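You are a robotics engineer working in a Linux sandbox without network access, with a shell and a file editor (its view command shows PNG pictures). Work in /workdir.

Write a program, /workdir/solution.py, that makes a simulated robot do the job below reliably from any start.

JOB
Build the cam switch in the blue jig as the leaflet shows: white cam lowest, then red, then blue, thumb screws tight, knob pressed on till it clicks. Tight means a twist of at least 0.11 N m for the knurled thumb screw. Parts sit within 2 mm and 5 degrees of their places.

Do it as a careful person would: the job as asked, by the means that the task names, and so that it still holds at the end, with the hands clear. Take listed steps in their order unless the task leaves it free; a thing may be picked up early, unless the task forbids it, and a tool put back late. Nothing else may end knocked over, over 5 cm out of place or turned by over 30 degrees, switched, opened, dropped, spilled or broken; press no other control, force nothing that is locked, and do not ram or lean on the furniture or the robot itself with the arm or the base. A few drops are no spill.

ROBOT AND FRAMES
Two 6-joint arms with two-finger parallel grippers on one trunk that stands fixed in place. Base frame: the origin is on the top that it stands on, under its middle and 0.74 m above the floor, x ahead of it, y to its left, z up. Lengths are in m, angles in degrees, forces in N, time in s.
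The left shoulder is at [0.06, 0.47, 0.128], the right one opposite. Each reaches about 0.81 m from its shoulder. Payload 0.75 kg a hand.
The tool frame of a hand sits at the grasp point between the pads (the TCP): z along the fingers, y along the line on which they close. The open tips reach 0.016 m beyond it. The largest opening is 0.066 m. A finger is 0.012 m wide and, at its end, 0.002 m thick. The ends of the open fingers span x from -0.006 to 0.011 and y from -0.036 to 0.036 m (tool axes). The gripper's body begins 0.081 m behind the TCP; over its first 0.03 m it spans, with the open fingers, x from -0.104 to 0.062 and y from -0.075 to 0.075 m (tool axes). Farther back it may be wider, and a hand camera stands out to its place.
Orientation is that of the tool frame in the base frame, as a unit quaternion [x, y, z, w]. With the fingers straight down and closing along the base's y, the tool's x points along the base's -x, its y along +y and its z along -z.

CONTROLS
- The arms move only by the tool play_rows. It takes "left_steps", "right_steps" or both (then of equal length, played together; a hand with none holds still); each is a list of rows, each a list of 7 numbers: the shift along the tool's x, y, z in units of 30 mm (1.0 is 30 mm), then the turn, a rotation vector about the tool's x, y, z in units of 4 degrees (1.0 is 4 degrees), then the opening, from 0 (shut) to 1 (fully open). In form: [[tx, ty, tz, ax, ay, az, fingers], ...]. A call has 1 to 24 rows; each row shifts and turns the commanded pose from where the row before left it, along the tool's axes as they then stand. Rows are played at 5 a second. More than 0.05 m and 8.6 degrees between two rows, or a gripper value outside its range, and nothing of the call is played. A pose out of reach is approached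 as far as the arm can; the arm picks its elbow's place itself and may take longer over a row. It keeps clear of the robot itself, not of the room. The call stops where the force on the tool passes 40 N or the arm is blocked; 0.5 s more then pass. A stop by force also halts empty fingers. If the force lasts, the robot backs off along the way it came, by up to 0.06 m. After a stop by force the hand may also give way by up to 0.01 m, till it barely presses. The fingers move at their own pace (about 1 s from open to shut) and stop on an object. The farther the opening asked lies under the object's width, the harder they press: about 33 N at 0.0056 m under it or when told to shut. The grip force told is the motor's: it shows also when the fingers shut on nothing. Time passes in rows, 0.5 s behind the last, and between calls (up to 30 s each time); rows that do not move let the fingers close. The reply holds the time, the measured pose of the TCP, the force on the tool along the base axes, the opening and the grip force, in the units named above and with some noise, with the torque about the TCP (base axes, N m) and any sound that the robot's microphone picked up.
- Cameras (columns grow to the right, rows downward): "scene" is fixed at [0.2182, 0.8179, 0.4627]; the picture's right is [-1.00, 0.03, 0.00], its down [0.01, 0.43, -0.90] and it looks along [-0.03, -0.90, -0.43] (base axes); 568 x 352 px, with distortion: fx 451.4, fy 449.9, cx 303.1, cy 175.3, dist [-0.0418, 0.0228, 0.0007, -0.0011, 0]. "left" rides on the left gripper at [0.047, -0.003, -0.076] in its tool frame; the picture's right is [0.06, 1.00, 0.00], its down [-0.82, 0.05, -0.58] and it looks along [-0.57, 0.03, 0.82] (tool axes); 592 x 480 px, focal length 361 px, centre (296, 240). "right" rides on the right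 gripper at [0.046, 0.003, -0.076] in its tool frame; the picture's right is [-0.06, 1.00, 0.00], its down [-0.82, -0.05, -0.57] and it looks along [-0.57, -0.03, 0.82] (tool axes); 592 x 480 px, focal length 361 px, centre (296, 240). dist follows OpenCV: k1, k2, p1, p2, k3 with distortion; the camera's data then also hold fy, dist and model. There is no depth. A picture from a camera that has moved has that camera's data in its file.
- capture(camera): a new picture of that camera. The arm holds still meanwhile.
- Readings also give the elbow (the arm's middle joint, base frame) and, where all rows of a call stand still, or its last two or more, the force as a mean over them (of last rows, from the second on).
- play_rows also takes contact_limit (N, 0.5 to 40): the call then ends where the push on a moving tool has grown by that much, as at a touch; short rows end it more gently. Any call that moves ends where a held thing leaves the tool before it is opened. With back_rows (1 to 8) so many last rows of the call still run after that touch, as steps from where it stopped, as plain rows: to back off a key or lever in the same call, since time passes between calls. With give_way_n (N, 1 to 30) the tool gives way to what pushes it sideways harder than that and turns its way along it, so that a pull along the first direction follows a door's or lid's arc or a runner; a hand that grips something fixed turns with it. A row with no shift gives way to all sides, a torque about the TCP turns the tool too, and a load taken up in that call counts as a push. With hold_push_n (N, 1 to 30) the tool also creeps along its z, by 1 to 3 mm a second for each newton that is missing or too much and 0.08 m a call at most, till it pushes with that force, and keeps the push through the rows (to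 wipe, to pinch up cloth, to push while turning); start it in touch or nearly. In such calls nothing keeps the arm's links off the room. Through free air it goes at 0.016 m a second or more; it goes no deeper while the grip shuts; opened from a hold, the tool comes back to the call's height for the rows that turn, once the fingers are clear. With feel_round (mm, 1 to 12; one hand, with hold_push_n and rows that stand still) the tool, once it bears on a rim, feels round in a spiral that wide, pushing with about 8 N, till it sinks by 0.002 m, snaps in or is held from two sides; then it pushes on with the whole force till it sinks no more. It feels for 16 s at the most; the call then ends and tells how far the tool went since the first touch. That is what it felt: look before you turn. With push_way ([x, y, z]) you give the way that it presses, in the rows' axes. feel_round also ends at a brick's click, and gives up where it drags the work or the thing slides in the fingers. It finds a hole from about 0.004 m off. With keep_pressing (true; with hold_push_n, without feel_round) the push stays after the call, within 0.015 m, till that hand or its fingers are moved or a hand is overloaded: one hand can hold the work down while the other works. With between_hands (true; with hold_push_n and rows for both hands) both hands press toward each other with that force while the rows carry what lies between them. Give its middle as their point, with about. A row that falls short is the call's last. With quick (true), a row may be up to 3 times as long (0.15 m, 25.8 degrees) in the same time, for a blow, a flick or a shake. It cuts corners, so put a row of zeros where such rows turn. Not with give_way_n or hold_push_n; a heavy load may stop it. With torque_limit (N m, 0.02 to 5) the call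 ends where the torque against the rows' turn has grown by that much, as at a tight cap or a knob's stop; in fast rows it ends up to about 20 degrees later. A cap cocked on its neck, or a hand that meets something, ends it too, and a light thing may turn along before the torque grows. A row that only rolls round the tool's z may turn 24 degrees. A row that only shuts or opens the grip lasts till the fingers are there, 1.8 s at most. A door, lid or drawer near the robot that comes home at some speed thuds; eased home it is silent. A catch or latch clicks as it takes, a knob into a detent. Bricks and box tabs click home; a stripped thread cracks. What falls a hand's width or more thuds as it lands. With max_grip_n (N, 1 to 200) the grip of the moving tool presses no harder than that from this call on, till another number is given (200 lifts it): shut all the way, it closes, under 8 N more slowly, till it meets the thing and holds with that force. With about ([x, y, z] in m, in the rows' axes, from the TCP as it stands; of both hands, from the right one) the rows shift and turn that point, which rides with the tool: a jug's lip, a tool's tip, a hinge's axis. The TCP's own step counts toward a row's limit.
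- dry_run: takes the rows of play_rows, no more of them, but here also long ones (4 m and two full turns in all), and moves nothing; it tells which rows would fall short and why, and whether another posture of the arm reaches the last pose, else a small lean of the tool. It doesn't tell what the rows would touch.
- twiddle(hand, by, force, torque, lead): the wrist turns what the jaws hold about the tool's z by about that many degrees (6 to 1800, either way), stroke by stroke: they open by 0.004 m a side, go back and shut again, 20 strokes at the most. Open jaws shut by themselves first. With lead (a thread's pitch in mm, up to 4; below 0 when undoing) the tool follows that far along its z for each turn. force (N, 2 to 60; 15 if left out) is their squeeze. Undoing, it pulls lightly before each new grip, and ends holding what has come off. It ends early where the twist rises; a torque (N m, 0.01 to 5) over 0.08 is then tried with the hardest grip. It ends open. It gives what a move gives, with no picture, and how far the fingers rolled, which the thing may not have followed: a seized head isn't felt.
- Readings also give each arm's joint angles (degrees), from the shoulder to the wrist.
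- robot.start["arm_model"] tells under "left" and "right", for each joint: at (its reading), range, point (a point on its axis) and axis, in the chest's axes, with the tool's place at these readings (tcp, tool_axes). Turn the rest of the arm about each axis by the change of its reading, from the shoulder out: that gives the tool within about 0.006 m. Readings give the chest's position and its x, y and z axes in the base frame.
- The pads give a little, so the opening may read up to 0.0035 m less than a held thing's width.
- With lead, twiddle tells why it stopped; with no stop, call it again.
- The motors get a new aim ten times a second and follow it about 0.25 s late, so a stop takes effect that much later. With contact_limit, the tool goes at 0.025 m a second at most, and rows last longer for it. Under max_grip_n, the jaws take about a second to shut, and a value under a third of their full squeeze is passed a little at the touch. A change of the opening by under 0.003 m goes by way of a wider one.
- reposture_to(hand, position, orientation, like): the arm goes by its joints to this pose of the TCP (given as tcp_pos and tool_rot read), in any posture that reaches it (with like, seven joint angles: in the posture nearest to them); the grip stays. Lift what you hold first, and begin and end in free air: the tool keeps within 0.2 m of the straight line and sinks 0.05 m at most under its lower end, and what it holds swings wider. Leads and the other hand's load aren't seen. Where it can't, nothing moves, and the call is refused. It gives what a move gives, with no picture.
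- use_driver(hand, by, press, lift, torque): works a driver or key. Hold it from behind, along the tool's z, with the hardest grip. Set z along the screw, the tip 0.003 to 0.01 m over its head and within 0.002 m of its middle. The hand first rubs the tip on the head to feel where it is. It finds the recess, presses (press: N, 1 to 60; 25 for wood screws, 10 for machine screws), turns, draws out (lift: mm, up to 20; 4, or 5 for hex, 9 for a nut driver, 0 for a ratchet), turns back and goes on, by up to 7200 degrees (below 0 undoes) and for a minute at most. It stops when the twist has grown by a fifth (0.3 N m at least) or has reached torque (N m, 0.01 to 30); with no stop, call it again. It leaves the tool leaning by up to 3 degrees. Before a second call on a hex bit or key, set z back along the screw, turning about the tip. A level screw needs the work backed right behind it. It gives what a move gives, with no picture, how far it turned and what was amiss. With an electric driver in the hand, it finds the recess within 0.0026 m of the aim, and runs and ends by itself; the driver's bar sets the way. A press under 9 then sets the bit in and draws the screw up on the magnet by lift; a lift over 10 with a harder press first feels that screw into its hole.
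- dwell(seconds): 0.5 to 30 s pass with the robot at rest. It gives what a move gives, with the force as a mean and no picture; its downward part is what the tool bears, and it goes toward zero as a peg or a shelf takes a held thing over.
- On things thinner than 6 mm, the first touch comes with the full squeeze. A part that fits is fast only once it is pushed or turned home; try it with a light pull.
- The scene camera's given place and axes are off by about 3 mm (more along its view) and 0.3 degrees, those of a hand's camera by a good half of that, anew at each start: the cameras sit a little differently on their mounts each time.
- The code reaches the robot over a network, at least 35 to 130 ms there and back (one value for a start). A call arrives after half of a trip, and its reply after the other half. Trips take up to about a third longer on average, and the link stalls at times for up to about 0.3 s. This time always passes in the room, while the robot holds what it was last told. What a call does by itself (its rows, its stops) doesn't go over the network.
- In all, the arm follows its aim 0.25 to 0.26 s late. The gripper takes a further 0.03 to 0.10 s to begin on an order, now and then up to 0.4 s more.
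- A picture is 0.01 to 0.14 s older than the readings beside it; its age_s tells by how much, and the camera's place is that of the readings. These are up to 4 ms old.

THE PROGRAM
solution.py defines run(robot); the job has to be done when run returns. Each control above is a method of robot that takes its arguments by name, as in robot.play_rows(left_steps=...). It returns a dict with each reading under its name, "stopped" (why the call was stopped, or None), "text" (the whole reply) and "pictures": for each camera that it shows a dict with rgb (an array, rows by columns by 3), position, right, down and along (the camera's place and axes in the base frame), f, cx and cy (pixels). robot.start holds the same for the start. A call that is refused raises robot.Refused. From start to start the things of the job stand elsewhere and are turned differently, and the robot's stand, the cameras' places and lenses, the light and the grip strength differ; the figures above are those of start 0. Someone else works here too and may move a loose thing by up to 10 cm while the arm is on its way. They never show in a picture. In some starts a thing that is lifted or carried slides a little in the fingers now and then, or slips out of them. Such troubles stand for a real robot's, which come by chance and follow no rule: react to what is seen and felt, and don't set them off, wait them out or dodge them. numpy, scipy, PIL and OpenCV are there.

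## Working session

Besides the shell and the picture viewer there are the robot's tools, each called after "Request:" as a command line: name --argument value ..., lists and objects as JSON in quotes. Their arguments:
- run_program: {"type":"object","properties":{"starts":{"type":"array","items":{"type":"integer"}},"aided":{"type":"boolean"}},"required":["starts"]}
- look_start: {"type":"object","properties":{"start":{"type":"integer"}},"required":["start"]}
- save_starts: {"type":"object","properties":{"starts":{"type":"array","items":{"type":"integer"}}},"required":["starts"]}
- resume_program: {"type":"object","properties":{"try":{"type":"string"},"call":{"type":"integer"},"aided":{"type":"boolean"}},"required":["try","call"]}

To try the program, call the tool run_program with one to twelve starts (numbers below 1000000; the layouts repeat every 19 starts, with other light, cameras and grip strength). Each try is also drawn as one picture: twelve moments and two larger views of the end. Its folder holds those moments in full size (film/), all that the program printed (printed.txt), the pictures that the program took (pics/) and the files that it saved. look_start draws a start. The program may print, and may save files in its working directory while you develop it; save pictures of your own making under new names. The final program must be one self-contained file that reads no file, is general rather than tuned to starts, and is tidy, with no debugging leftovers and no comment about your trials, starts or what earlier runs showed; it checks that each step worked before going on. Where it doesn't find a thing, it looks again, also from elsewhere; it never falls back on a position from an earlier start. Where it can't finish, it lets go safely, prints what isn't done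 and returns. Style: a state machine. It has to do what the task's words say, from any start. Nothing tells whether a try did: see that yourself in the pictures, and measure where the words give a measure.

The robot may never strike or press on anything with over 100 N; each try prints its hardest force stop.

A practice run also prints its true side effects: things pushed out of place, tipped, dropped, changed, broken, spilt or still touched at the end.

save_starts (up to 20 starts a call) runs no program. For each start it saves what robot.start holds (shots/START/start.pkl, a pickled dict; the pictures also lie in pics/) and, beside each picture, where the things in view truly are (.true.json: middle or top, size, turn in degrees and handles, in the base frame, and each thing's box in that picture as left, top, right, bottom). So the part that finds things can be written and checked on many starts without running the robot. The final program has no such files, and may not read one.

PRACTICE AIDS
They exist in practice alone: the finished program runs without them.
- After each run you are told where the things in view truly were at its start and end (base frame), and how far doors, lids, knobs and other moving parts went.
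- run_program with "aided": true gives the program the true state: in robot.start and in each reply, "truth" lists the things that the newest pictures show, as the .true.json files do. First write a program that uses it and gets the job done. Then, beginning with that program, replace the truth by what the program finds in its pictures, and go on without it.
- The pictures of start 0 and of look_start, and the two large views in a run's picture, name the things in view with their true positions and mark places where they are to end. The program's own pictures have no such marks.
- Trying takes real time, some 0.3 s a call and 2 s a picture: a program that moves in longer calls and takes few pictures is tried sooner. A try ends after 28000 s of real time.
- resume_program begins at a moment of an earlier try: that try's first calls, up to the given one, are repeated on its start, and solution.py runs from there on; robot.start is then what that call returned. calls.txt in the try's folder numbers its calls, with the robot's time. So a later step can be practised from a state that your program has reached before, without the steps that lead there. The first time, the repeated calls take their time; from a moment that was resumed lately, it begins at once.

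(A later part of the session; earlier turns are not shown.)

```bash
cd /workdir && cat src/arm.py src/room.py
```

```text
# ---------------------------------------------------------------- moving an arm

FULL_OPENING, TIP = 66.0, 17.0


class Link:
    """The robot, with its latest readings."""

    def __init__(self, robot):
        self.robot, self.reading, self.sounds = robot, robot.start, ''

    def call(self, name, **arguments):
        reply = getattr(self.robot, name)(**arguments)
        if 'left_tcp_pos' in reply:
            self.reading = reply
        self.sounds += str(reply.get('heard') or '')
        return reply


class Arm:
    """One arm, steered by its joints so that their friction can be allowed for."""
    SAG = np.radians([0, 0.55, 0.25, 0, 0, 0])
    STICK = np.radians([0.2, 0.6, 0.35, 0.2, 0.25, 0.25])

    def __init__(self, link, hand):
        self.link, self.hand, self.side = link, hand, 1 if hand == 'left' else -1
        self.model = ArmModel(self.side)
        self.lags = np.array([self.SAG - self.STICK, self.SAG + self.STICK])
        self.aim, self.sure_of_aim, self.grip = self.told_tool(), False, FULL_OPENING
        self.mount = self.measure_mount(Picture(link.reading['pictures'][hand]))

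    def reading(self, name):
        return self.link.reading[f'{self.hand}_{name}']

    def told_tool(self):
        return pose(1000 * np.array(self.reading('tcp_pos')), Rotation.from_quat(self.reading('tool_rot')).as_matrix())

    def opening(self):
        return 1000 * self.reading('gripper_width')

    def joints(self):
        """The joint readings, sharpened by the finer reading of the tool's pose."""
        signs = np.array([-self.side, 1, 1, -self.side, 1, -self.side])
        joints = np.radians(self.reading('joint angles'))[[0, 1, 3, 4, 5, 6]] * signs
        told = self.told_tool()
        tool, points, axes = links(self.model.shoulder, joints)
        rows = np.vstack([np.cross(axes, tool[:3, 3] - points).T / 0.06, axes.T / 8e-4, np.eye(6) / 7e-4])
        misses = np.r_[(told - tool)[:3, 3] / 0.06, vector_of(told[:3, :3] @ tool[:3, :3].T) / 8e-4, np.zeros(6)]
        return joints + np.linalg.lstsq(rows, misses, rcond=None)[0]

    def tool(self):
        return self.model.tool(self.joints())

    def measure_mount(self, picture):
        """The camera's pose in the tool's frame, from where the fingers show in its picture."""
        fingers, guess = [(Fingers(self.opening()), np.eye(4))], inverse(picture.told) @ self.told_tool()
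        start = slide(picture, fingers, guess, 20)[1]
        fit = fit_edges(picture, fingers, guess, np.array([1.2, 1.2, 2.2, 0.002, 0.002, 0.002]), (), (12, 8, 4, 2), start)
        note('mount', self.hand, fit.score, gap(guess, fit.place))  #dev
        return inverse(fit.place if fit.score > 0.6 else guess)

    def look(self):
        data = self.link.call('capture', camera=self.hand)['pictures'][self.hand]
        view = View(data, self.model, self.joints(), self.mount, self.opening())
        note_view(self, view)  #dev
        return view

    def regain_aim(self):
        """Makes the commanded pose known again, after a call that moved it by itself."""
        self.aim = self.told_tool()
        try:
            self.link.call('reposture_to', hand=self.hand, position=self.reading('tcp_pos'), orientation=self.reading('tool_rot'))
            self.sure_of_aim = True
        except self.link.robot.Refused:
            self.sure_of_aim = False

    def rows(self, aims):
        rows, last = [], self.aim
        for aim in aims:
            step = gap(last, aim)
            rows.append(np.r_[step[:3] / 30, np.degrees(step[3:]) / 4, self.grip / FULL_OPENING].round(7).tolist())
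            last = aim
        return rows

    def aims(self, commands, pace):
        """Commanded poses through these joint angles, at most pace mm apart."""
        aims, last = [], self.aim
        for command in commands:
            aim = links(self.model.shoulder, command)[0]
            step = gap(last, aim)
            count = int(max(np.linalg.norm(step[:3]) / pace, np.degrees(np.linalg.norm(step[3:])) / 8.3)) + 1
            aims += [nudged(last, step * k / count) for k in range(1, count)] + [aim]
            last = aim
        return aims

    def play(self, aims, **options):
        """Plays commanded poses; tells whether they were all reached."""
        for first in range(0, len(aims), 24):
            part = aims[first:first + 24]
            reply = self.link.call('play_rows', **{f'{self.hand}_steps': self.rows(part)}, **options)
            self.aim = part[-1]
            if reply['stopped'] or any('reach' in key for key in reply):
                note('stopped', reply['stopped'], [reply[key] for key in reply if 'reach' in key])  #dev
                self.aim, self.sure_of_aim = self.told_tool(), False
                return False
        return True

    def command_for(self, joints, way):
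        """The command that leaves each joint at its angle, when it comes from that way or stands still."""
        return joints - np.where(way > 0, self.lags[0], np.where(way < 0, self.lags[1], self.lags.mean(0)))

    def follow(self, path, pace=40, rest=0):
        """Runs through joint angles in free air, and notes how far the joints trailed."""
        commands, ways, last = [], np.zeros(6), self.joints()
        for joints in path:
            moved = np.abs(joints - last) > self.STICK / 3
            ways, last = np.where(moved, np.sign(joints - last), ways), np.where(moved, joints, last)
            commands.append(self.command_for(joints, ways))
        before = self.joints()
        aims = self.aims(commands, pace)
        if not self.play(aims + aims[-1:] * rest):
            return False
        joints = self.joints()
        note('lag', self.hand, before, path[-1], commands[-1], joints, ways)  #dev
        for k in np.flatnonzero((ways != 0) & (np.abs(joints - before) > 2 * self.STICK) & self.sure_of_aim):
            lag = self.lags[int(ways[k] < 0)]
            lag[k] += 0.2 * np.clip(joints[k] - commands[-1][k] - lag[k], -self.STICK[k], self.STICK[k])
        band = np.maximum(self.lags[1] - self.lags[0], self.STICK)
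        self.lags = self.lags.mean(0) + np.outer((-0.5, 0.5), band)
        return True

    def line(self, goal, spacing=15):
        """Joint angles along the straight line to a pose, or None where it leaves the arm's reach."""
        start = self.tool()
        step = gap(start, goal)
        count = int(np.linalg.norm(step[:3]) / spacing) + 1
        path = [self.model.joints(nudged(start, step * k / count)) for k in range(1, count + 1)]
        return None if any(joints is None for joints in path) else path

    def move(self, goal, pace=20, rest=0):
        path = self.line(goal, pace - 3)
        return path is not None and self.follow(path, pace, rest)

    def allows(self, path):
        """Asks the robot whether it would follow these joint angles without meeting itself."""
        some = path[:-2:len(path) // 22 + 1] + path[-2:]
        rows = self.rows([links(self.model.shoulder, joints - self.lags.mean(0))[0] for joints in some])
        try:
            return 'fall short' not in self.link.call('dry_run', **{f'{self.hand}_steps': rows})['text']
        except self.link.robot.Refused:
            return False

    def set_grip(self, opening, **options):
        self.grip = min(opening, FULL_OPENING)
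        return self.play([self.aim], **options)

    def roll(self, angle, pace, **options):
        """Turns the last joint alone to an angle, by at most pace degrees a row."""
        turn = angle - joints_for(self.model.shoulder, self.aim)[5]
        count = int(np.degrees(abs(turn)) / pace) + 1
        return self.play([nudged(self.aim, [0, 0, 0, 0, 0, turn * k / count]) for k in range(1, count + 1)], **options)

    def free_roll(self):
        """The angles between which the last joint may turn where the hand stands."""
        joints, ends = self.joints(), []
        for way in (-1, 1):
            turn = 0.0
            while abs(turn) < 2.1 and abs(joints[5] + turn + 0.25 * way) < 2.85 and self.allows(
                    [joints + np.eye(6)[5] * (turn + 0.35 * way)]):
                turn += 0.25 * way
            ends.append(joints[5] + turn)
        return ends

    def lowered(self, joints, height, held=np.eye(4)):
        """The joint angles with the shoulder alone turned till the held thing is at this height."""
        joints = joints.copy()
        for _ in range(3):
            tool, points, axes = self.model.links(joints)
            point = (tool @ held)[:3, 3]
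            joints[1] += (height - point[2]) / np.cross(axes[1], point - points[1])[2]
        return joints

    def poise(self, goal, held, height):
        """Takes the held thing to this height over its goal, on the arc that the shoulder sweeps."""
        joints = self.model.joints(goal @ inverse(held))
        return joints is not None and self.move(self.model.tool(self.lowered(joints, goal[2, 3] + height, held)), 10, 1)

    def miss(self, goal, held):
        """How the held thing would lie off its goal if the shoulder lowered it there, and how joints change that."""
        tool, points, axes = self.model.links(self.lowered(self.joints(), goal[2, 3], held))
        thing = tool @ held
        miss = np.r_[(goal - thing)[:3, 3], vector_of(goal[:3, :3] @ thing[:3, :3].T)]
        return miss, np.vstack([np.cross(axes, thing[:3, 3] - points).T, axes.T])

    def settle(self, goal, held=np.eye(4), over=0.0, within=0.5, turn=0.5, lean=0.8, tries=8):
        """Brings the held thing, at least so far over its goal, onto the arc that the shoulder lowers it on."""
        pushed = np.zeros(6)
        for attempt in range(tries + 1):
            miss, jacobian = self.miss(goal, held)
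            level = (self.tool() @ held)[2, 3]
            note('settle', self.hand, attempt, miss, level - goal[2, 3])  #dev
            off, leaning = np.linalg.norm(miss[:2]), np.degrees(np.linalg.norm(miss[3:5]))
            if level < goal[2, 3] + over:
                level = goal[2, 3] + over + 3
            elif off < within and np.degrees(abs(miss[5])) < turn and leaning < 1.3 * lean:
                return True
            if attempt == tries:
                return False
            change = np.zeros(6)
            change[[1, 3, 4, 5]] = np.linalg.solve(jacobian[np.ix_([0, 1, 2, 5], [1, 3, 4, 5])], miss[[0, 1, 2, 5]])
            if np.degrees(np.linalg.norm((miss - jacobian @ change)[3:5])) > lean:
                change = np.linalg.solve(jacobian, miss)
            needed = np.abs(change) * np.linalg.norm(jacobian[:3], axis=0) > 0.55 * within
            needed[1], needed[5] = False, np.degrees(abs(change[5])) > 0.7 * turn
            joints, ways = self.joints(), np.sign(change) * needed
            target = self.lowered(joints + change * needed, level, held)
            target[1], ways[1] = (target[1], np.sign(target[1] - joints[1])) if abs(target[1] - joints[1]) > 0.004 else (joints[1], 0)
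            extra = (np.maximum(pushed * ways, 0) + 0.0008) * ways
            command = self.command_for(target, ways) + extra
            if not self.play(self.aims([command], 10)):
                return False
            note('step', self.hand, joints, target, command, self.joints(), ways)  #dev
            left = target - self.joints()
            stuck = left * ways > 0.5 * np.abs(target - joints)
            pushed = np.clip(extra + 0.25 * left, -0.012, 0.012) * stuck

    def sink(self, start, height, held=np.eye(4), arc=6, pace=4):
        """Lowers the held thing from these angles to a height: by the shoulder for arc mm, then straight down."""
        level = (self.model.tool(start) @ held)[2, 3]
        bent = self.lowered(start, max(height, level - arc), held)
        tool = self.model.tool(bent)
        joints = self.model.joints(pose((0, 0, height - (tool @ held)[2, 3])) @ tool)
        ways = np.sign(joints - bent) * (np.abs(joints - bent) > self.STICK / 2)
        ways[1] = 1
        commands = [self.command_for(joints, ways)]
        if (self.tool() @ held)[2, 3] > level - arc + 2 > height + 2:
            commands.insert(0, self.command_for(bent, np.eye(6)[1]))
        done = self.play(self.aims(commands, pace))
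        note('sink', self.hand, height, (self.tool() @ held)[:3, 3], self.reading('wrist_force'))  #dev
        return done

# ---------------------------------------------------------------- room for the hand

Grip = namedtuple('Grip', 'heading width tips leeway skew cost')
Hold = namedtuple('Hold', 'cost width span taking keeping makeshift')
TANG = [Grip(0, 7, 16.5, 4, 13, 0), Grip(90, 12, 16.5, 3, 0, 6)]
GRIPS = {
    'foot': [Grip(0, 58, 9, 10, 0, 0), Grip(90, 58, 9.5, 10, 0, 4)],
    'deck': [Grip(0, 58, 6, 10, 0, 0), Grip(90, 58, 6, 10, 0, 4)],
    'housing': [Grip(0, 58, 4, 10, 0, 0), Grip(90, 58, 4, 10, 0, 4)],
    'plate': [Grip(0, 58, 2.5, 10, 0, 0), Grip(90, 58, 2.5, 10, 0, 4)],
    'bridge': [Grip(0, 24, 6, 3.5, 0, 0), Grip(90, 10, 6, 9, 28, 4)],
    'white cam': TANG, 'red cam': TANG, 'blue cam': TANG,
    'star wheel': [Grip(0, 7, 31, 4, 13, 0), Grip(90, 12, 31, 3, 0, 6)],
    'dial ring': [Grip(heading, 41, 2.5, 0, 0, 0) for heading in range(0, 180, 15)],
    'knob': [Grip(90, 12.4, 14.5, 9, 25, 0), Grip(0, 40, 14.5, 0, 0, 8)],
    'screw': [Grip(heading, 15.6, 90, 0, 0, 0) for heading in range(0, 180, 30)],
}
ROUND = ('white cam', 'red cam', 'blue cam', 'star wheel', 'dial ring', 'screw')
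PAD_MIDDLE = 3.0


@lru_cache(maxsize=64)
def hand_points(opening):
    """Points on the outside of the fingers, the gripper's body and its cameras, in the tool's frame."""
    points, levels = [], (-60, -35, TIP)
    for z in np.linspace(TIP, -76, 20):
        x0, x1, y0, y1 = (np.interp(z, levels, ends) for ends in ((-30, -20, -3), (28, 20, 9), (4, 4, 0), (24, 22, 2)))
        points += [(x, s * (opening / 2 + y), z) for x in np.linspace(x0, x1, 4) for y in (y0, y1) for s in SIDES]
    for x0, x1, half, z in ((-25, 24, 76, -81), (30, 62, 10, -75), (-109, -60, 22, -93), (-109, -60, 22, -137)):
        points += [(x, y, z) for x in np.linspace(x0, x1, 6) for y in np.linspace(-half, half, half // 5 + 1)]
    return np.array(points)


def holding_at(point, heading, tilt, lean=0):
    """The tool's pose with the ends of its pads at a point."""
    tool = nudged(hanging(point, np.radians(heading)), [0, 0, 0, np.radians(lean), 0, 0])
    return nudged(tool, [0, 0, 0, 0, np.radians(tilt), 0]) @ pose((-PAD_MIDDLE, 0, 4 - TIP))


def pad_point(grip, heading, offset, tilt):
    """Where the pads' ends are when the fingertips reach down as far as the grip asks."""
    height = grip.tips + 4 * np.cos(np.radians(tilt)) + max(0.0, 6 * abs(np.sin(np.radians(tilt))) - 1.2)
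    return carry(upright((0, 0, 0), np.radians(heading)), (-offset, 0, height))


def span_of(name, tool):
    """How wide a part is between the fingers."""
    x, y, z = carry(inverse(tool), SHAPES[name].points).T
    return 2 * np.abs(y[(z < TIP + 1) & (np.abs(x - PAD_MIDDLE) < 7 + 0.3 * (TIP - z))]).max(initial=0)


@lru_cache(maxsize=None)
def holds_for(name):
    """Ways to hold a part. A skew one squares it as the fingers shut; a makeshift one only serves to move it."""
    holds = []
    for grip, flip in product(GRIPS[name], (0, 180)):
        heading, offsets = grip.heading + flip, sorted({0, grip.leeway, -grip.leeway})
        ways = [(offset, 0, 8 * bool(offset)) for offset in offsets]
        ways += [(0, side * grip.skew * share, 8 + 10 * share) for side in SIDES for share in (0.5, 1) if grip.skew * share > 10]
        for (offset, skew, cost), tilt in product(ways, (0, 8, -8, 15, -15, 30, -30, -45)[:7 if name in LARGE else 8]):
            point = pad_point(grip, heading, offset, tilt)
            holds.append(Hold(grip.cost + cost + abs(tilt) / 2, grip.width, grip.width + abs(skew) / 5,
                              holding_at(point, heading + skew, tilt), holding_at(point, heading, tilt), False))
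        if grip.width < 30 and name != 'screw':
            for offset, skew, tilt, lean in product(offsets, range(-30, 31, 15), range(-42, 31, 7), (0, 8, -8, 15, -15)):
                tool = holding_at(pad_point(grip, heading, offset, tilt), heading + skew, tilt, lean)
                cost = 40 + 2 * bool(offset) + abs(skew) / 8 + abs(tilt) / 10 + abs(lean) / 4
                holds.append(Hold(cost, grip.width, span_of(name, tool), tool, tool, True))
    return holds


class Obstacle:
    """An upright box, with rounded corners, from the table up."""

    def __init__(self, place, half, top, corner=0.0):
        self.back, self.half, self.top, self.corner = inverse(levelled(place)), np.array(half), top, corner

    def beside(self, points):
        out = np.abs(carry(self.back, points)[..., :2]) - self.half + self.corner
        return np.linalg.norm(np.maximum(out, 0), axis=-1) + np.minimum(out.max(-1), 0) - self.corner

    def distance(self, points):
        side, over = self.beside(points), points[..., 2] - self.top
        return (np.hypot(np.maximum(side, 0), np.maximum(over, 0)) + np.minimum(np.maximum(side, over), 0)).min(-1)

    def rise(self, points, margin):
        """How far the points must be raised to pass over it."""
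        return float(np.max(self.top + margin - points[self.beside(points) < margin, 2], initial=-1e3))


class Pole:
    """The mast's pole, which leans back."""
    FOOT, AXIS, RADIUS = np.array([32.5, 0, 0]), unit(np.array([-0.35, 0, 1])), 19

    def distance(self, points):
        return np.linalg.norm(np.cross(points - self.FOOT, self.AXIS), axis=-1).min(-1) - self.RADIUS


def obstacles_of(name, place):
    shape = SHAPES[name]
    if name == 'holder':
        return [Obstacle(place, shape.high[:2], 2.5, 3), Obstacle(place, (40.1, 17.9), 45, 4)]
    if name == 'screw':
        return [Obstacle(place @ pose((0, 0, 94)), (8, 8), place[2, 3] + 102, 8)]
    if name in ROUND:
        radius = shape.high[:2].max()
        return [Obstacle(place, (radius, radius), place[2, 3] + shape.high[2], radius)]
    return [Obstacle(place, shape.high[:2], place[2, 3] + shape.high[2], 5 if name == 'jig' else 2)]


class Ground:
    """Where the pictures showed bare table; whatever covers the rest, such as the leaflet, is given room."""
    CELL, CORNER = 5.0, np.array([-350.0, -700.0])

    def __init__(self):
        self.grid = np.stack(np.meshgrid(np.arange(200), np.arange(280)), -1) * self.CELL + self.CORNER
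        self.green, self.covered = np.zeros((2, 280, 200), bool)
        self.depth = np.zeros((280, 200), np.float32)

    def add(self, view, taken):
        seen = carry(inverse(view.camera()), np.dstack([self.grid, np.zeros((280, 200))]))
        pixels = view.project(seen)
        shown = view.shows(pixels) & (seen[..., 2] > 20)
        table, known = (view.sample(mask.astype(np.uint8), pixels) > 0 for mask in (view.colours['table'], taken))
        self.green |= shown & table
        self.covered |= shown & ~table & ~known
        strange = cv2.morphologyEx((self.covered & ~self.green).astype(np.uint8), cv2.MORPH_OPEN, np.ones((15, 15)))
        self.depth = cv2.distanceTransform(cv2.dilate(strange, np.ones((5, 5))), cv2.DIST_L2, 3) * self.CELL

    def is_bare(self, point):
        column, row = np.round((point[:2] - self.CORNER) / self.CELL).astype(int)
        return self.green[row - 8:row + 9, column - 8:column + 9].mean() > 0.95

    def intrusion(self, points):
        """How far points reach over covered table, allowing for a stand that leans back."""
        cells = np.clip(np.round((points[..., :2] - self.CORNER) / self.CELL).astype(int), 0, (199, 279))
        return (self.depth[cells[..., 1], cells[..., 0]] - 0.25 * points[..., 2]).max(-1, initial=0)


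BODY = [Pole()] + [Obstacle(pose((x, y, 0)), (radius, radius), top, radius) for x, y, radius, top in (
    (0, 0, 52, 52), (0, 0, 31, 98), (60, 470, 70, 200), (60, -470, 70, 200))]
TABLE = Obstacle(np.eye(4), (2000, 2000), 0)
OPEN_HAND = hand_points(FULL_OPENING)


def clearance(points, obstacles):
    return np.min([obstacle.distance(points) for obstacle in obstacles], 0, initial=999)


def detour(poses, ground, margin):
    """The poses shifted sideways, so that on the way the hand keeps off the robot's body and the covered table."""
    way = (poses[-1] - poses[0])[:3, 3] * (1, 1, 0)
    offsets = np.arange(-9, 10)
    shifts = np.outer(12 * offsets, np.cross(Z, unit(way)) if np.linalg.norm(way) > 30 else X)
    hands = np.array([carry(place, OPEN_HAND[::3]) for place in poses[1:]])[:, None] + shifts[:, None]
    costs = np.maximum(0, margin - clearance(hands, BODY)) + 2 * ground.intrusion(hands) + 0.1 * np.abs(offsets)
    total, sources = np.where(offsets == 0, 0, np.inf), []
    for row in costs:
        options = total + 3 * (offsets[:, None] - offsets) ** 2
        sources.append(options.argmin(1))
        total = options.min(1) + row
    chosen = [len(offsets) // 2]
    for source in sources[::-1]:
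        chosen.insert(0, source[chosen[0]])
    return [pose(shifts[k]) @ place for k, place in zip(chosen, poses)]


def routes(arm, goal, points, obstacles, ground):
    """Ever wider ways, as joint angles, that take the hand round the mast and over the obstacles to a pose."""
    start, first, last = arm.tool(), arm.joints(), arm.model.joints(goal)
    if last is None:
        return
    way = (goal - start)[:3, 3]
    shares = np.linspace(0, 1, int(max(np.linalg.norm(way) / 23, abs(last[5] - first[5]) / 0.13)) + 3)
    turns = [arm.model.tool(first + (last - first) * share)[:3, :3] for share in shares]
    spokes = [complex(*(end[:2, 3] - arm.model.shoulder[:2])) for end in (start, goal)]
    swing = (abs(spokes[0]) + (abs(spokes[1]) - abs(spokes[0])) * shares) * np.exp(
        1j * (np.angle(spokes[0]) + np.angle(spokes[1] / spokes[0]) * shares))
    track = np.c_[swing.real, swing.imag, start[2, 3] + way[2] * shares] + arm.model.shoulder * (1, 1, 0)
    for margin in (22, 45, 80):
        poses = detour([pose(point, turn) for point, turn in zip(track, turns)], ground, margin)
        heights = np.array([place[2, 3] + max(obstacle.rise(carry(place, points), 16) for obstacle in obstacles + [TABLE])
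                            for place in poses])
        heights = np.maximum(heights, min(start[2, 3], goal[2, 3]))
        heights[[0, -1]] = np.maximum(heights[[0, -1]], (start[2, 3], goal[2, 3]))
        apart = np.linalg.norm([[(a - b)[:2, 3] for a in poses] for b in poses], axis=2)
        heights = (heights - 0.8 * np.maximum(apart - 30, 0)).max(1)
        for place, height in zip(poses, heights):
            place[2, 3] = height
        corner = poses[:1] * 2 * int(heights[0] > start[2, 3] + 8)
        path = [arm.model.joints(place) for place in corner + poses[1:] + poses[-1:] * int(heights[-1] > goal[2, 3] + 8)]
        yield [joints for joints in path if joints is not None] + [last]
```

```bash
cd /workdir && sed -n 295,342p src/job.py; cat src/bench.py src/find.py
```

```text
            for back, height, turn in ((45, 150, 0), (60, 130, 35), (60, 130, -35), (80, 180, 0), (45, 150, 70), (45, 150, -70)):
                if good < 2 and self.visit(arm, self.bench.jig[:3, 3], back, height, turn * arm.side):
                    self.views.append(arm.look())
                    good += self.bench.find_empty_jig(self.views[-1])
            self.park(arm)
            if not good:
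                return self.give_up
        del self.bench.calibration.sightings[:rough]
        self.bench.calibration.solve(4)
        self.bench.find_jig(self.views[:2 * len(SURVEY)])
        self.bench.ground = Ground()
        for view in self.views:
            self.bench.take_in(view)
        self.bench.add_screws()
        return self.choose

    def seek(self):
        """Looks for the part that is due: round where it was last, then all over the table."""
        self.sought, name = True, self.step.name
        spots = sorted(SPOTS, key=lambda spot: np.linalg.norm(spot - self.last_seen))
        for spot, turn in [(self.last_seen * (1, 1, 0), turn) for turn in (0, 55, -55)] + [(spot, 0) for spot in spots]:
            view = self.view_of(spot, turn)
            if view is not None:
                self.bench.take_in(view)
                if not self.bench.lacks(name):
                    break
        return self.choose

    def choose(self):
        if len(self.bench.built) >= LIMIT: return dev_end(self)  #dev
        if len(self.bench.built) == len(STEPS):
            return self.finish
        if self.bench.lacks(self.step.name) and not self.sought:
            return self.seek
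        self.attempts += 1
        if self.attempts > 12:
            return self.give_up
        things = self.bench.named(self.step.name)
        plan = self.first_feasible(self.plans(things))
        if plan is None:
            self.last_seen = things[0].pose[:3, 3] if things else self.last_seen
            return self.give_up if self.sought else self.seek
        self.plan, self.last_seen, self.sought, self.hitches = plan, plan.thing.pose[:3, 3], False, 0
        note_plan(self)  #dev
        return self.approach

    # -- states: taking


# ---------------------------------------------------------------- what is known of the workbench

Step = namedtuple('Step', 'name seat mouth')
STEPS = [Step('foot', (0, 0, 16), 6)]
for base, cam_name in ((34, 'white cam'), (52, 'red cam'), (70, 'blue cam')):
    STEPS += [Step('deck', (0, 0, base), 10.3), Step('bridge', (21, 0, base + 3.2), 14.8),
              Step('bridge', (-21, 0, base + 3.2), 14.8), Step(cam_name, (0, 0, base + 3), 15)]
STEPS += [Step('housing', (0, 0, 88), 10.3), Step('star wheel', (0, 0, 91), 11), Step('plate', (0, 0, 102), 28.3),
          Step('screw', (21, 21, 25), 86), Step('screw', (-21, -21, 25), 86),
          Step('dial ring', (0, 0, 111), 19.3), Step('knob', (0, 0, 120.2), 10)]
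HALF_TURN = upright((0, 0, 0), np.pi)


class Thing:
    """A loose part: its pose, and how much the pictures speak for each name."""

    def __init__(self, name, place):
        self.name, self.pose, self.votes, self.misses = name, place, {}, 0

    def vote(self, name, place, weight):
        self.votes[name] = self.votes.get(name, 0) + weight
        self.name = max(self.votes, key=self.votes.get)
        if name == self.name:
            self.pose, self.misses = place, 0


def key_evidence(view, name, place):
    """How much better the cut corner shows where this pose has it than at the other end."""
    members, sides = [(SHAPES[name], np.eye(4))], []
    for turned in (place, place @ HALF_TURN):
        points, tangents, _ = visible_edges(view, members, turned)
        apart = np.linalg.norm(points[:, None] * (-1, -1, 1) - SHAPES[name].points, axis=2).min(1, initial=9) > 1.2
        if apart.any():
            offsets, strengths = view.crossings(*edge_normals(view, turned, points[apart], tangents[apart]), 3)
            sides.append(((np.minimum(1, strengths / 5) * np.exp(-0.5 * (offsets / 1.2) ** 2)).max(1) - 0.5).sum())
        else:
            sides.append(0.0)
    note('keyed', name, np.array(sides) / 100)  #dev
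    return sides[0] - sides[1]


def keyed(view, name, fit):
    """Turns a fit by half a turn if its cut corner shows at the other end."""
    if key_evidence(view, name, fit.place) >= 0:
        return fit
    return fit_edges(view, [(SHAPES[name], np.eye(4))], fit.place @ HALF_TURN, LOOSE, (), (3, 2))


class Bench:
    """The jig with what is built in it, and the loose parts round it."""

    def __init__(self, models):
        self.calibration, self.ground = Calibration(models), Ground()
        self.things, self.built = [], []

    @property
    def jig(self):
        return self.calibration.jig

    def members(self):
        return [(SHAPES['jig'], np.eye(4))] + [(SHAPES[name], place) for name, place in self.built]

    def wanted(self, name):
        return sum(step.name == name for step in STEPS[len(self.built):])

    def named(self, name):
        """The likeliest things of a name, no more than are still loose."""
        found = [thing for thing in self.things if thing.name == name and thing.misses < 2]
        return sorted(found, key=lambda thing: -thing.votes[name])[:self.wanted(name) or 1]

    def lacks(self, name):
        return len(self.named(name)) < self.wanted(name)

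    def expect(self, name, place):
        """Notes a thing that should be at a place."""
        self.things.append(Thing(name, place))
        self.things[-1].vote(name, place, 1)

    def obstacles(self, without=None, near=None):
        placed = [(thing.name, thing.pose) for thing in self.things if thing is not without]
        if self.jig is not None:
            placed += [('jig', self.jig)] + [(name, self.jig @ place) for name, place in self.built]
        return [obstacle for name, place in placed if near is None or math.dist(place[:2, 3], near[:2, 3]) < 220
                for obstacle in obstacles_of(name, place)]

    def find_jig(self, views):
        """Finds the jig in any of these views, and lets those that agree with the best one teach the arms."""
        found = [(merit, view, keyed(view, 'jig', fit)) for view in views
                 for _, fit, merit in search(view, ['jig'], LOOSE, np.zeros_like(view.free))]
        for _, view, fit in sorted(found, key=lambda entry: -entry[0]):
            off = np.zeros(6) if self.jig is None else gap(self.jig, view.camera() @ fit.place)
            if np.linalg.norm(off[:3]) < 50 and np.linalg.norm(off[3:]) < 0.25:
                self.calibration.learn(view, fit, True)
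        self.calibration.solve(4)

    def find_empty_jig(self, view):
        """Looks for the jig where it should be, allowing for an arm that is not yet known well."""
        guesses = [view.place(self.jig @ upright((0, 0, 0), turn)) for turn in np.radians([0, 3, -3, 6, -6])]
        fit = best_fit(view, 'jig', guesses, 35, LOOSE)
        note_fit(view, 'stack', self.members(), fit, (), gap(guesses[0], fit.place))  #dev
        if fit.score < 0.72 or fit.count < 700:
            return False
        self.calibration.learn(view, fit, True)
        self.calibration.solve(4)
        return True

    def find_stack(self, view, blockers=()):
        """The fit of the jig and the parts in it; a good one also teaches the arm."""
        members, guess, spread = self.members(), view.place(self.jig), np.array([3, 3, 2, 0.012, 0.012, 0.02])
        fit = fit_edges(view, members, guess, spread, blockers, (5, 3, 2))
        for radius in (5, 20):
            start = slide(view, members, guess, int(radius * view.focal / np.linalg.norm(guess[:3, 3])), blockers)[1]
            other = fit_edges(view, members, guess, spread * (1 if radius == 5 else 3), blockers, (6, 3, 2), start)
            fit = other if other.score > fit.score + 0.004 * radius and other.count > 10 * radius else fit
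            if fit.score > 0.55:
                break
        note_fit(view, 'stack', members, fit, blockers, gap(guess, fit.place))  #dev
        if fit.score > 0.5 and fit.count > 120:
            self.calibration.learn(view, fit, True)
            self.calibration.solve(1)
        return fit

    def find_top(self, view, stack, blockers):
        """The jig's pose as the front plate has it: the layers under it have some play."""
        members = self.members()
        top = [(SHAPES[name], place) for name, place in self.built if name in ('star wheel', 'plate', 'dial ring')]
        blockers = list(blockers) + [(shape, stack.place @ place) for shape, place in members if shape is SHAPES['screw']]
        fit = best_of(fit_edges(view, top, stack.place, np.array([1.5, 1.5, 0.3, 0.002, 0.002, 0.04]), blockers, (6, 3, 2),
                                stack.place @ upright((0, 0, 0), turn)) for turn in (0, 0.04, -0.04))
        note_fit(view, 'top', top, fit, blockers, gap(stack.place, fit.place))  #dev
        return fit if fit.score > 0.5 and fit.count > 60 else stack

    def take_in(self, view, spread=LYING):
        """Brings the list of loose things up to date with a view; returns those it showed, with their fits."""
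        blockers = [(shape, view.place(self.jig @ place)) for shape, place in self.members()]
        blockers += [(SHAPES['screw'], view.place(thing.pose)) for thing in self.things if thing.name == 'screw']
        taken = np.zeros_like(view.free)
        for shape, place in blockers:
            taken |= view.silhouette(shape, place, 3)
        known = [(thing.name, thing.pose) for thing in self.things]
        found = search(view, [name for name in LARGE if name != 'jig'], spread, taken, blockers, known)
        for name, fit, _ in found:
            self.calibration.learn(view, fit)
        self.calibration.solve(1)
        blockers += [(SHAPES[name], fit.place) for name, fit, _ in found]
        found += search(view, [name for name in KINDS if name not in LARGE], LYING, taken, blockers, known)
        shown = {}
        for name, fit, merit in found:
            fit = keyed(view, name, fit) if name == 'foot' else fit
            note_fit(view, name, [(SHAPES[name], np.eye(4))], fit, blockers[:0], merit)  #dev
            place = view.camera() @ fit.place
            near = [thing for thing in self.things if thing.name != 'screw' and thing not in shown
                    and np.linalg.norm((thing.pose - place)[:2, 3]) < 16]
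            if not near:
                self.things.append(Thing(name, place))
            thing = near[0] if near else self.things[-1]
            thing.vote(name, levelled(place), merit)
            if thing.name == name:
                shown[thing] = fit
        self.things = [thing for thing in self.things if thing in shown or not self.is_gone(view, thing)]
        self.ground.add(view, taken)
        return shown

    @staticmethod
    def is_gone(view, thing):
        """Whether a view shows bare table where a thing was."""
        place = view.place(thing.pose)
        body = view.silhouette(SHAPES[thing.name], place, 3)
        if thing.name == 'screw' or body.sum() < 150 or not view.shows(view.project(carry(place, SHAPES[thing.name].points))).all():
            return False
        return view.colours['table'][body].mean() > 0.93

    def add_screws(self):
        """Both screws stand in the holder, which is bolted down."""
        for holder, side in product(self.named('holder'), SIDES):
            self.expect('screw', holder.pose @ pose((24 * side, 0, 3)))

# ---------------------------------------------------------------- finding things on the table

Kind = namedtuple('Kind', 'count colour radius height period')
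KINDS = {
    'jig': Kind(1, 'blue', 45, 16, 360),
    'holder': Kind(1, 'dark', 32, 25, 180),
    'deck': Kind(3, 'grey', 32, 14, 180),
    'plate': Kind(1, 'grey', 32, 8, 180),
    'foot': Kind(1, 'dark', 34, 14, 360),
    'housing': Kind(1, 'dark', 32, 12, 180),
    'dial ring': Kind(1, 'yellow', 21, 7, 180),
    'knob': Kind(1, 'red', 17, 16, 180),
    'star wheel': Kind(1, 'brass', 14, 8, 180),
    'red cam': Kind(1, 'red', 13, 11, 180),
    'blue cam': Kind(1, 'blue', 13, 11, 180),
    'white cam': Kind(1, 'pale', 13, 11, 180),
    'bridge': Kind(6, 'coppered', 11, 9, 180),
}
LARGE = [name for name, kind in KINDS.items() if kind.radius > 30]
LOOSE = np.array([9, 9, 9, 0.06, 0.06, 0.1])
LYING = np.array([6, 6, 2, 0.012, 0.012, 0.15])


class View(Picture):
    """A hand camera's picture, with the arm's state when it was taken."""

    def __init__(self, data, model, joints, mount, opening):
        super().__init__(data)
        self.model, self.joints, self.mount = model, joints, mount
        Fingers(opening).mask(self, inverse(mount))
        self.colours = self.sort_colours()

    def camera(self):
        return self.model.tool(self.joints) @ self.mount

    def place(self, in_world):
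        return inverse(self.camera()) @ in_world

    def faces(self, in_world):
        """Whether a place is near enough and within the picture."""
        point = self.place(in_world)[:3, 3]
        return 20 < point[2] < 420 and bool(self.shows(self.project(point)))

    def sort_colours(self):
        """Masks of the parts' colours, measured against the table's green."""
        level = np.log(cv2.GaussianBlur(self.tone, (0, 0), 0.8) + 5)
        tint = np.dstack([level[..., 0] - level[..., 1], level[..., 2] - level[..., 1], level[..., 1]])
        green = self.free & (np.hypot(tint[..., 0] + 0.18, tint[..., 1] + 0.12) < 0.11)
        table = np.median(tint[green], 0) if green.sum() > 3000 else (-0.17, -0.12, 4.9)
        red, blue, light = np.moveaxis(tint - table, 2, 0)
        solid = np.hypot(red, blue) > 0.1
        neutral = solid & (np.hypot(red - 0.17, blue - 0.13) < 0.14)
        colours = {'table': ~solid, 'red': (red > 0.6) & (blue > -0.15), 'blue': (blue > 0.27) & (red < 0.1),
                   'yellow': (blue < -0.5) & (red < 0.5), 'brass': (blue < -0.15) & (red < 0.45),
                   'grey': neutral & (light > -0.4), 'pale': neutral & (light > -0.9), 'dark': neutral & (light < 0.1),
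                   'copper': (red > 0.3) & (blue < 0.05), 'glare': (light > 0.25) | ((light > 0.1) & (blue < 0))}
        colours['coppered'] = solid & ~colours['blue'] & (red < 0.95) & (colours['copper'] | (np.abs(light) > 0.3))
        return colours

    def silhouette(self, shape, place, grown=0):
        covered = np.zeros(self.free.shape, np.uint8)
        points = carry(place, shape.points)
        if points[:, 2].min() > 5:
            hull = cv2.convexHull(np.round(self.project(points)).astype(np.int32))
            cv2.fillConvexPoly(covered, hull, 1)
            if grown:
                cv2.polylines(covered, [hull], True, 1, 2 * grown)
        return covered > 0


def seeds_of(view, kind, taken):
    """Places on the table where a patch of a part's colour and size stands out."""
    camera, cell = view.camera(), 2.0
    corner = camera[:2, 3] + 110 * unit(camera[:2, 2]) - 300
    grid = np.stack(np.meshgrid(np.arange(300), np.arange(300)), -1) * cell + corner
    seen = carry(inverse(camera), np.dstack([grid, np.full((300, 300), kind.height)]))
    pixels = view.project(seen)
    valid = (view.shows(pixels) & (seen[..., 2] > 20)).astype(np.float32)
    patch = view.sample((view.colours[kind.colour] & ~taken).astype(np.float32), pixels) * valid
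    inner, outer = (cv2.GaussianBlur(patch, (0, 0), k * kind.radius / cell) for k in (0.55, 1.1))
    table = view.sample(view.colours['table'].astype(np.float32), pixels) * valid
    green, shown = (cv2.GaussianBlur(layer, (0, 0), 1.4 * kind.radius / cell) for layer in (table, valid))
    contrast = (inner - outer) * (seen[..., 2] < 420) * (green > 0.4 * shown)
    peaks = (contrast > 0.1) & (contrast == cv2.dilate(contrast, np.ones((kind.radius,) * 2)))
    return grid[peaks][np.argsort(-contrast[peaks])]


def best_fit(view, name, guesses, radius, spread, blockers=()):
    """Fits a part from the most promising of some guessed poses."""
    members = [(SHAPES[name], np.eye(4))]
    depth = max(guesses[0][2, 3], 50)
    tries = sorted((slide(view, members, guess, int(radius * view.focal / depth) + 2, blockers) + (guess,)
                    for guess in guesses), key=lambda tried: -tried[0])
    fit, guess = max(((fit_edges(view, members, guess, spread, blockers, (6, 3, 2), start), guess)
                      for _, start, guess in tries[:3]), key=lambda tried: tried[0].score)
    return polished(view, members, guess, spread, fit, blockers) if name in LARGE and 0.5 < fit.score < 0.8 else fit


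def merit(view, name, fit, taken):
    """How surely a fit is that part: by its edges, its colour, the table round it and how much of it shows."""
    shape, kind = SHAPES[name], KINDS[name]
    facing = shape.facing(inverse(fit.place)[:3, 3])
    inside = view.silhouette(shape, fit.place) & view.free
    around = view.silhouette(shape, fit.place, 7) & ~view.silhouette(shape, fit.place, 2) & view.free & ~taken
    if fit.score < 0.6 or fit.count < 0.65 * shape.weights[facing].sum() or inside.sum() < 60 or around.sum() < 30:
        return 0.0
    table = view.colours['table']
    if (view.colours[kind.colour] & ~taken)[inside].mean() < 0.3 or table[inside].mean() > 0.5 or table[around].mean() < 0.45:
        return 0.0
    return (fit.score - 0.5) * fit.count


def search(view, names, spread, taken, blockers=(), known=()):
    """Every part of these names in a view, as (name, fit, merit); marks the pixels that they take."""
    found = []
    for name in names:
        kind = KINDS[name]
        turns = np.radians(np.arange(0, kind.period, 10 if kind.radius > 20 else 15))
        groups = [[view.place(upright((*seed, 0), turn)) for turn in turns]
                  for seed in seeds_of(view, kind, taken)[:kind.count + 5]]
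        groups += [[view.place(place)] for other, place in known if other == name and view.faces(place)]
        for guesses in groups:
            fit = best_fit(view, name, guesses, 0.5 * kind.radius, spread, blockers)
            found.append((merit(view, name, fit, taken), name, fit))
    kept = []
    for score, name, fit in sorted(found, key=lambda entry: -entry[0]):
        body = view.silhouette(SHAPES[name], fit.place)
        if score and taken[body].mean() < 0.4:
            taken |= body
            kept.append((name, fit, score))
    return kept
```

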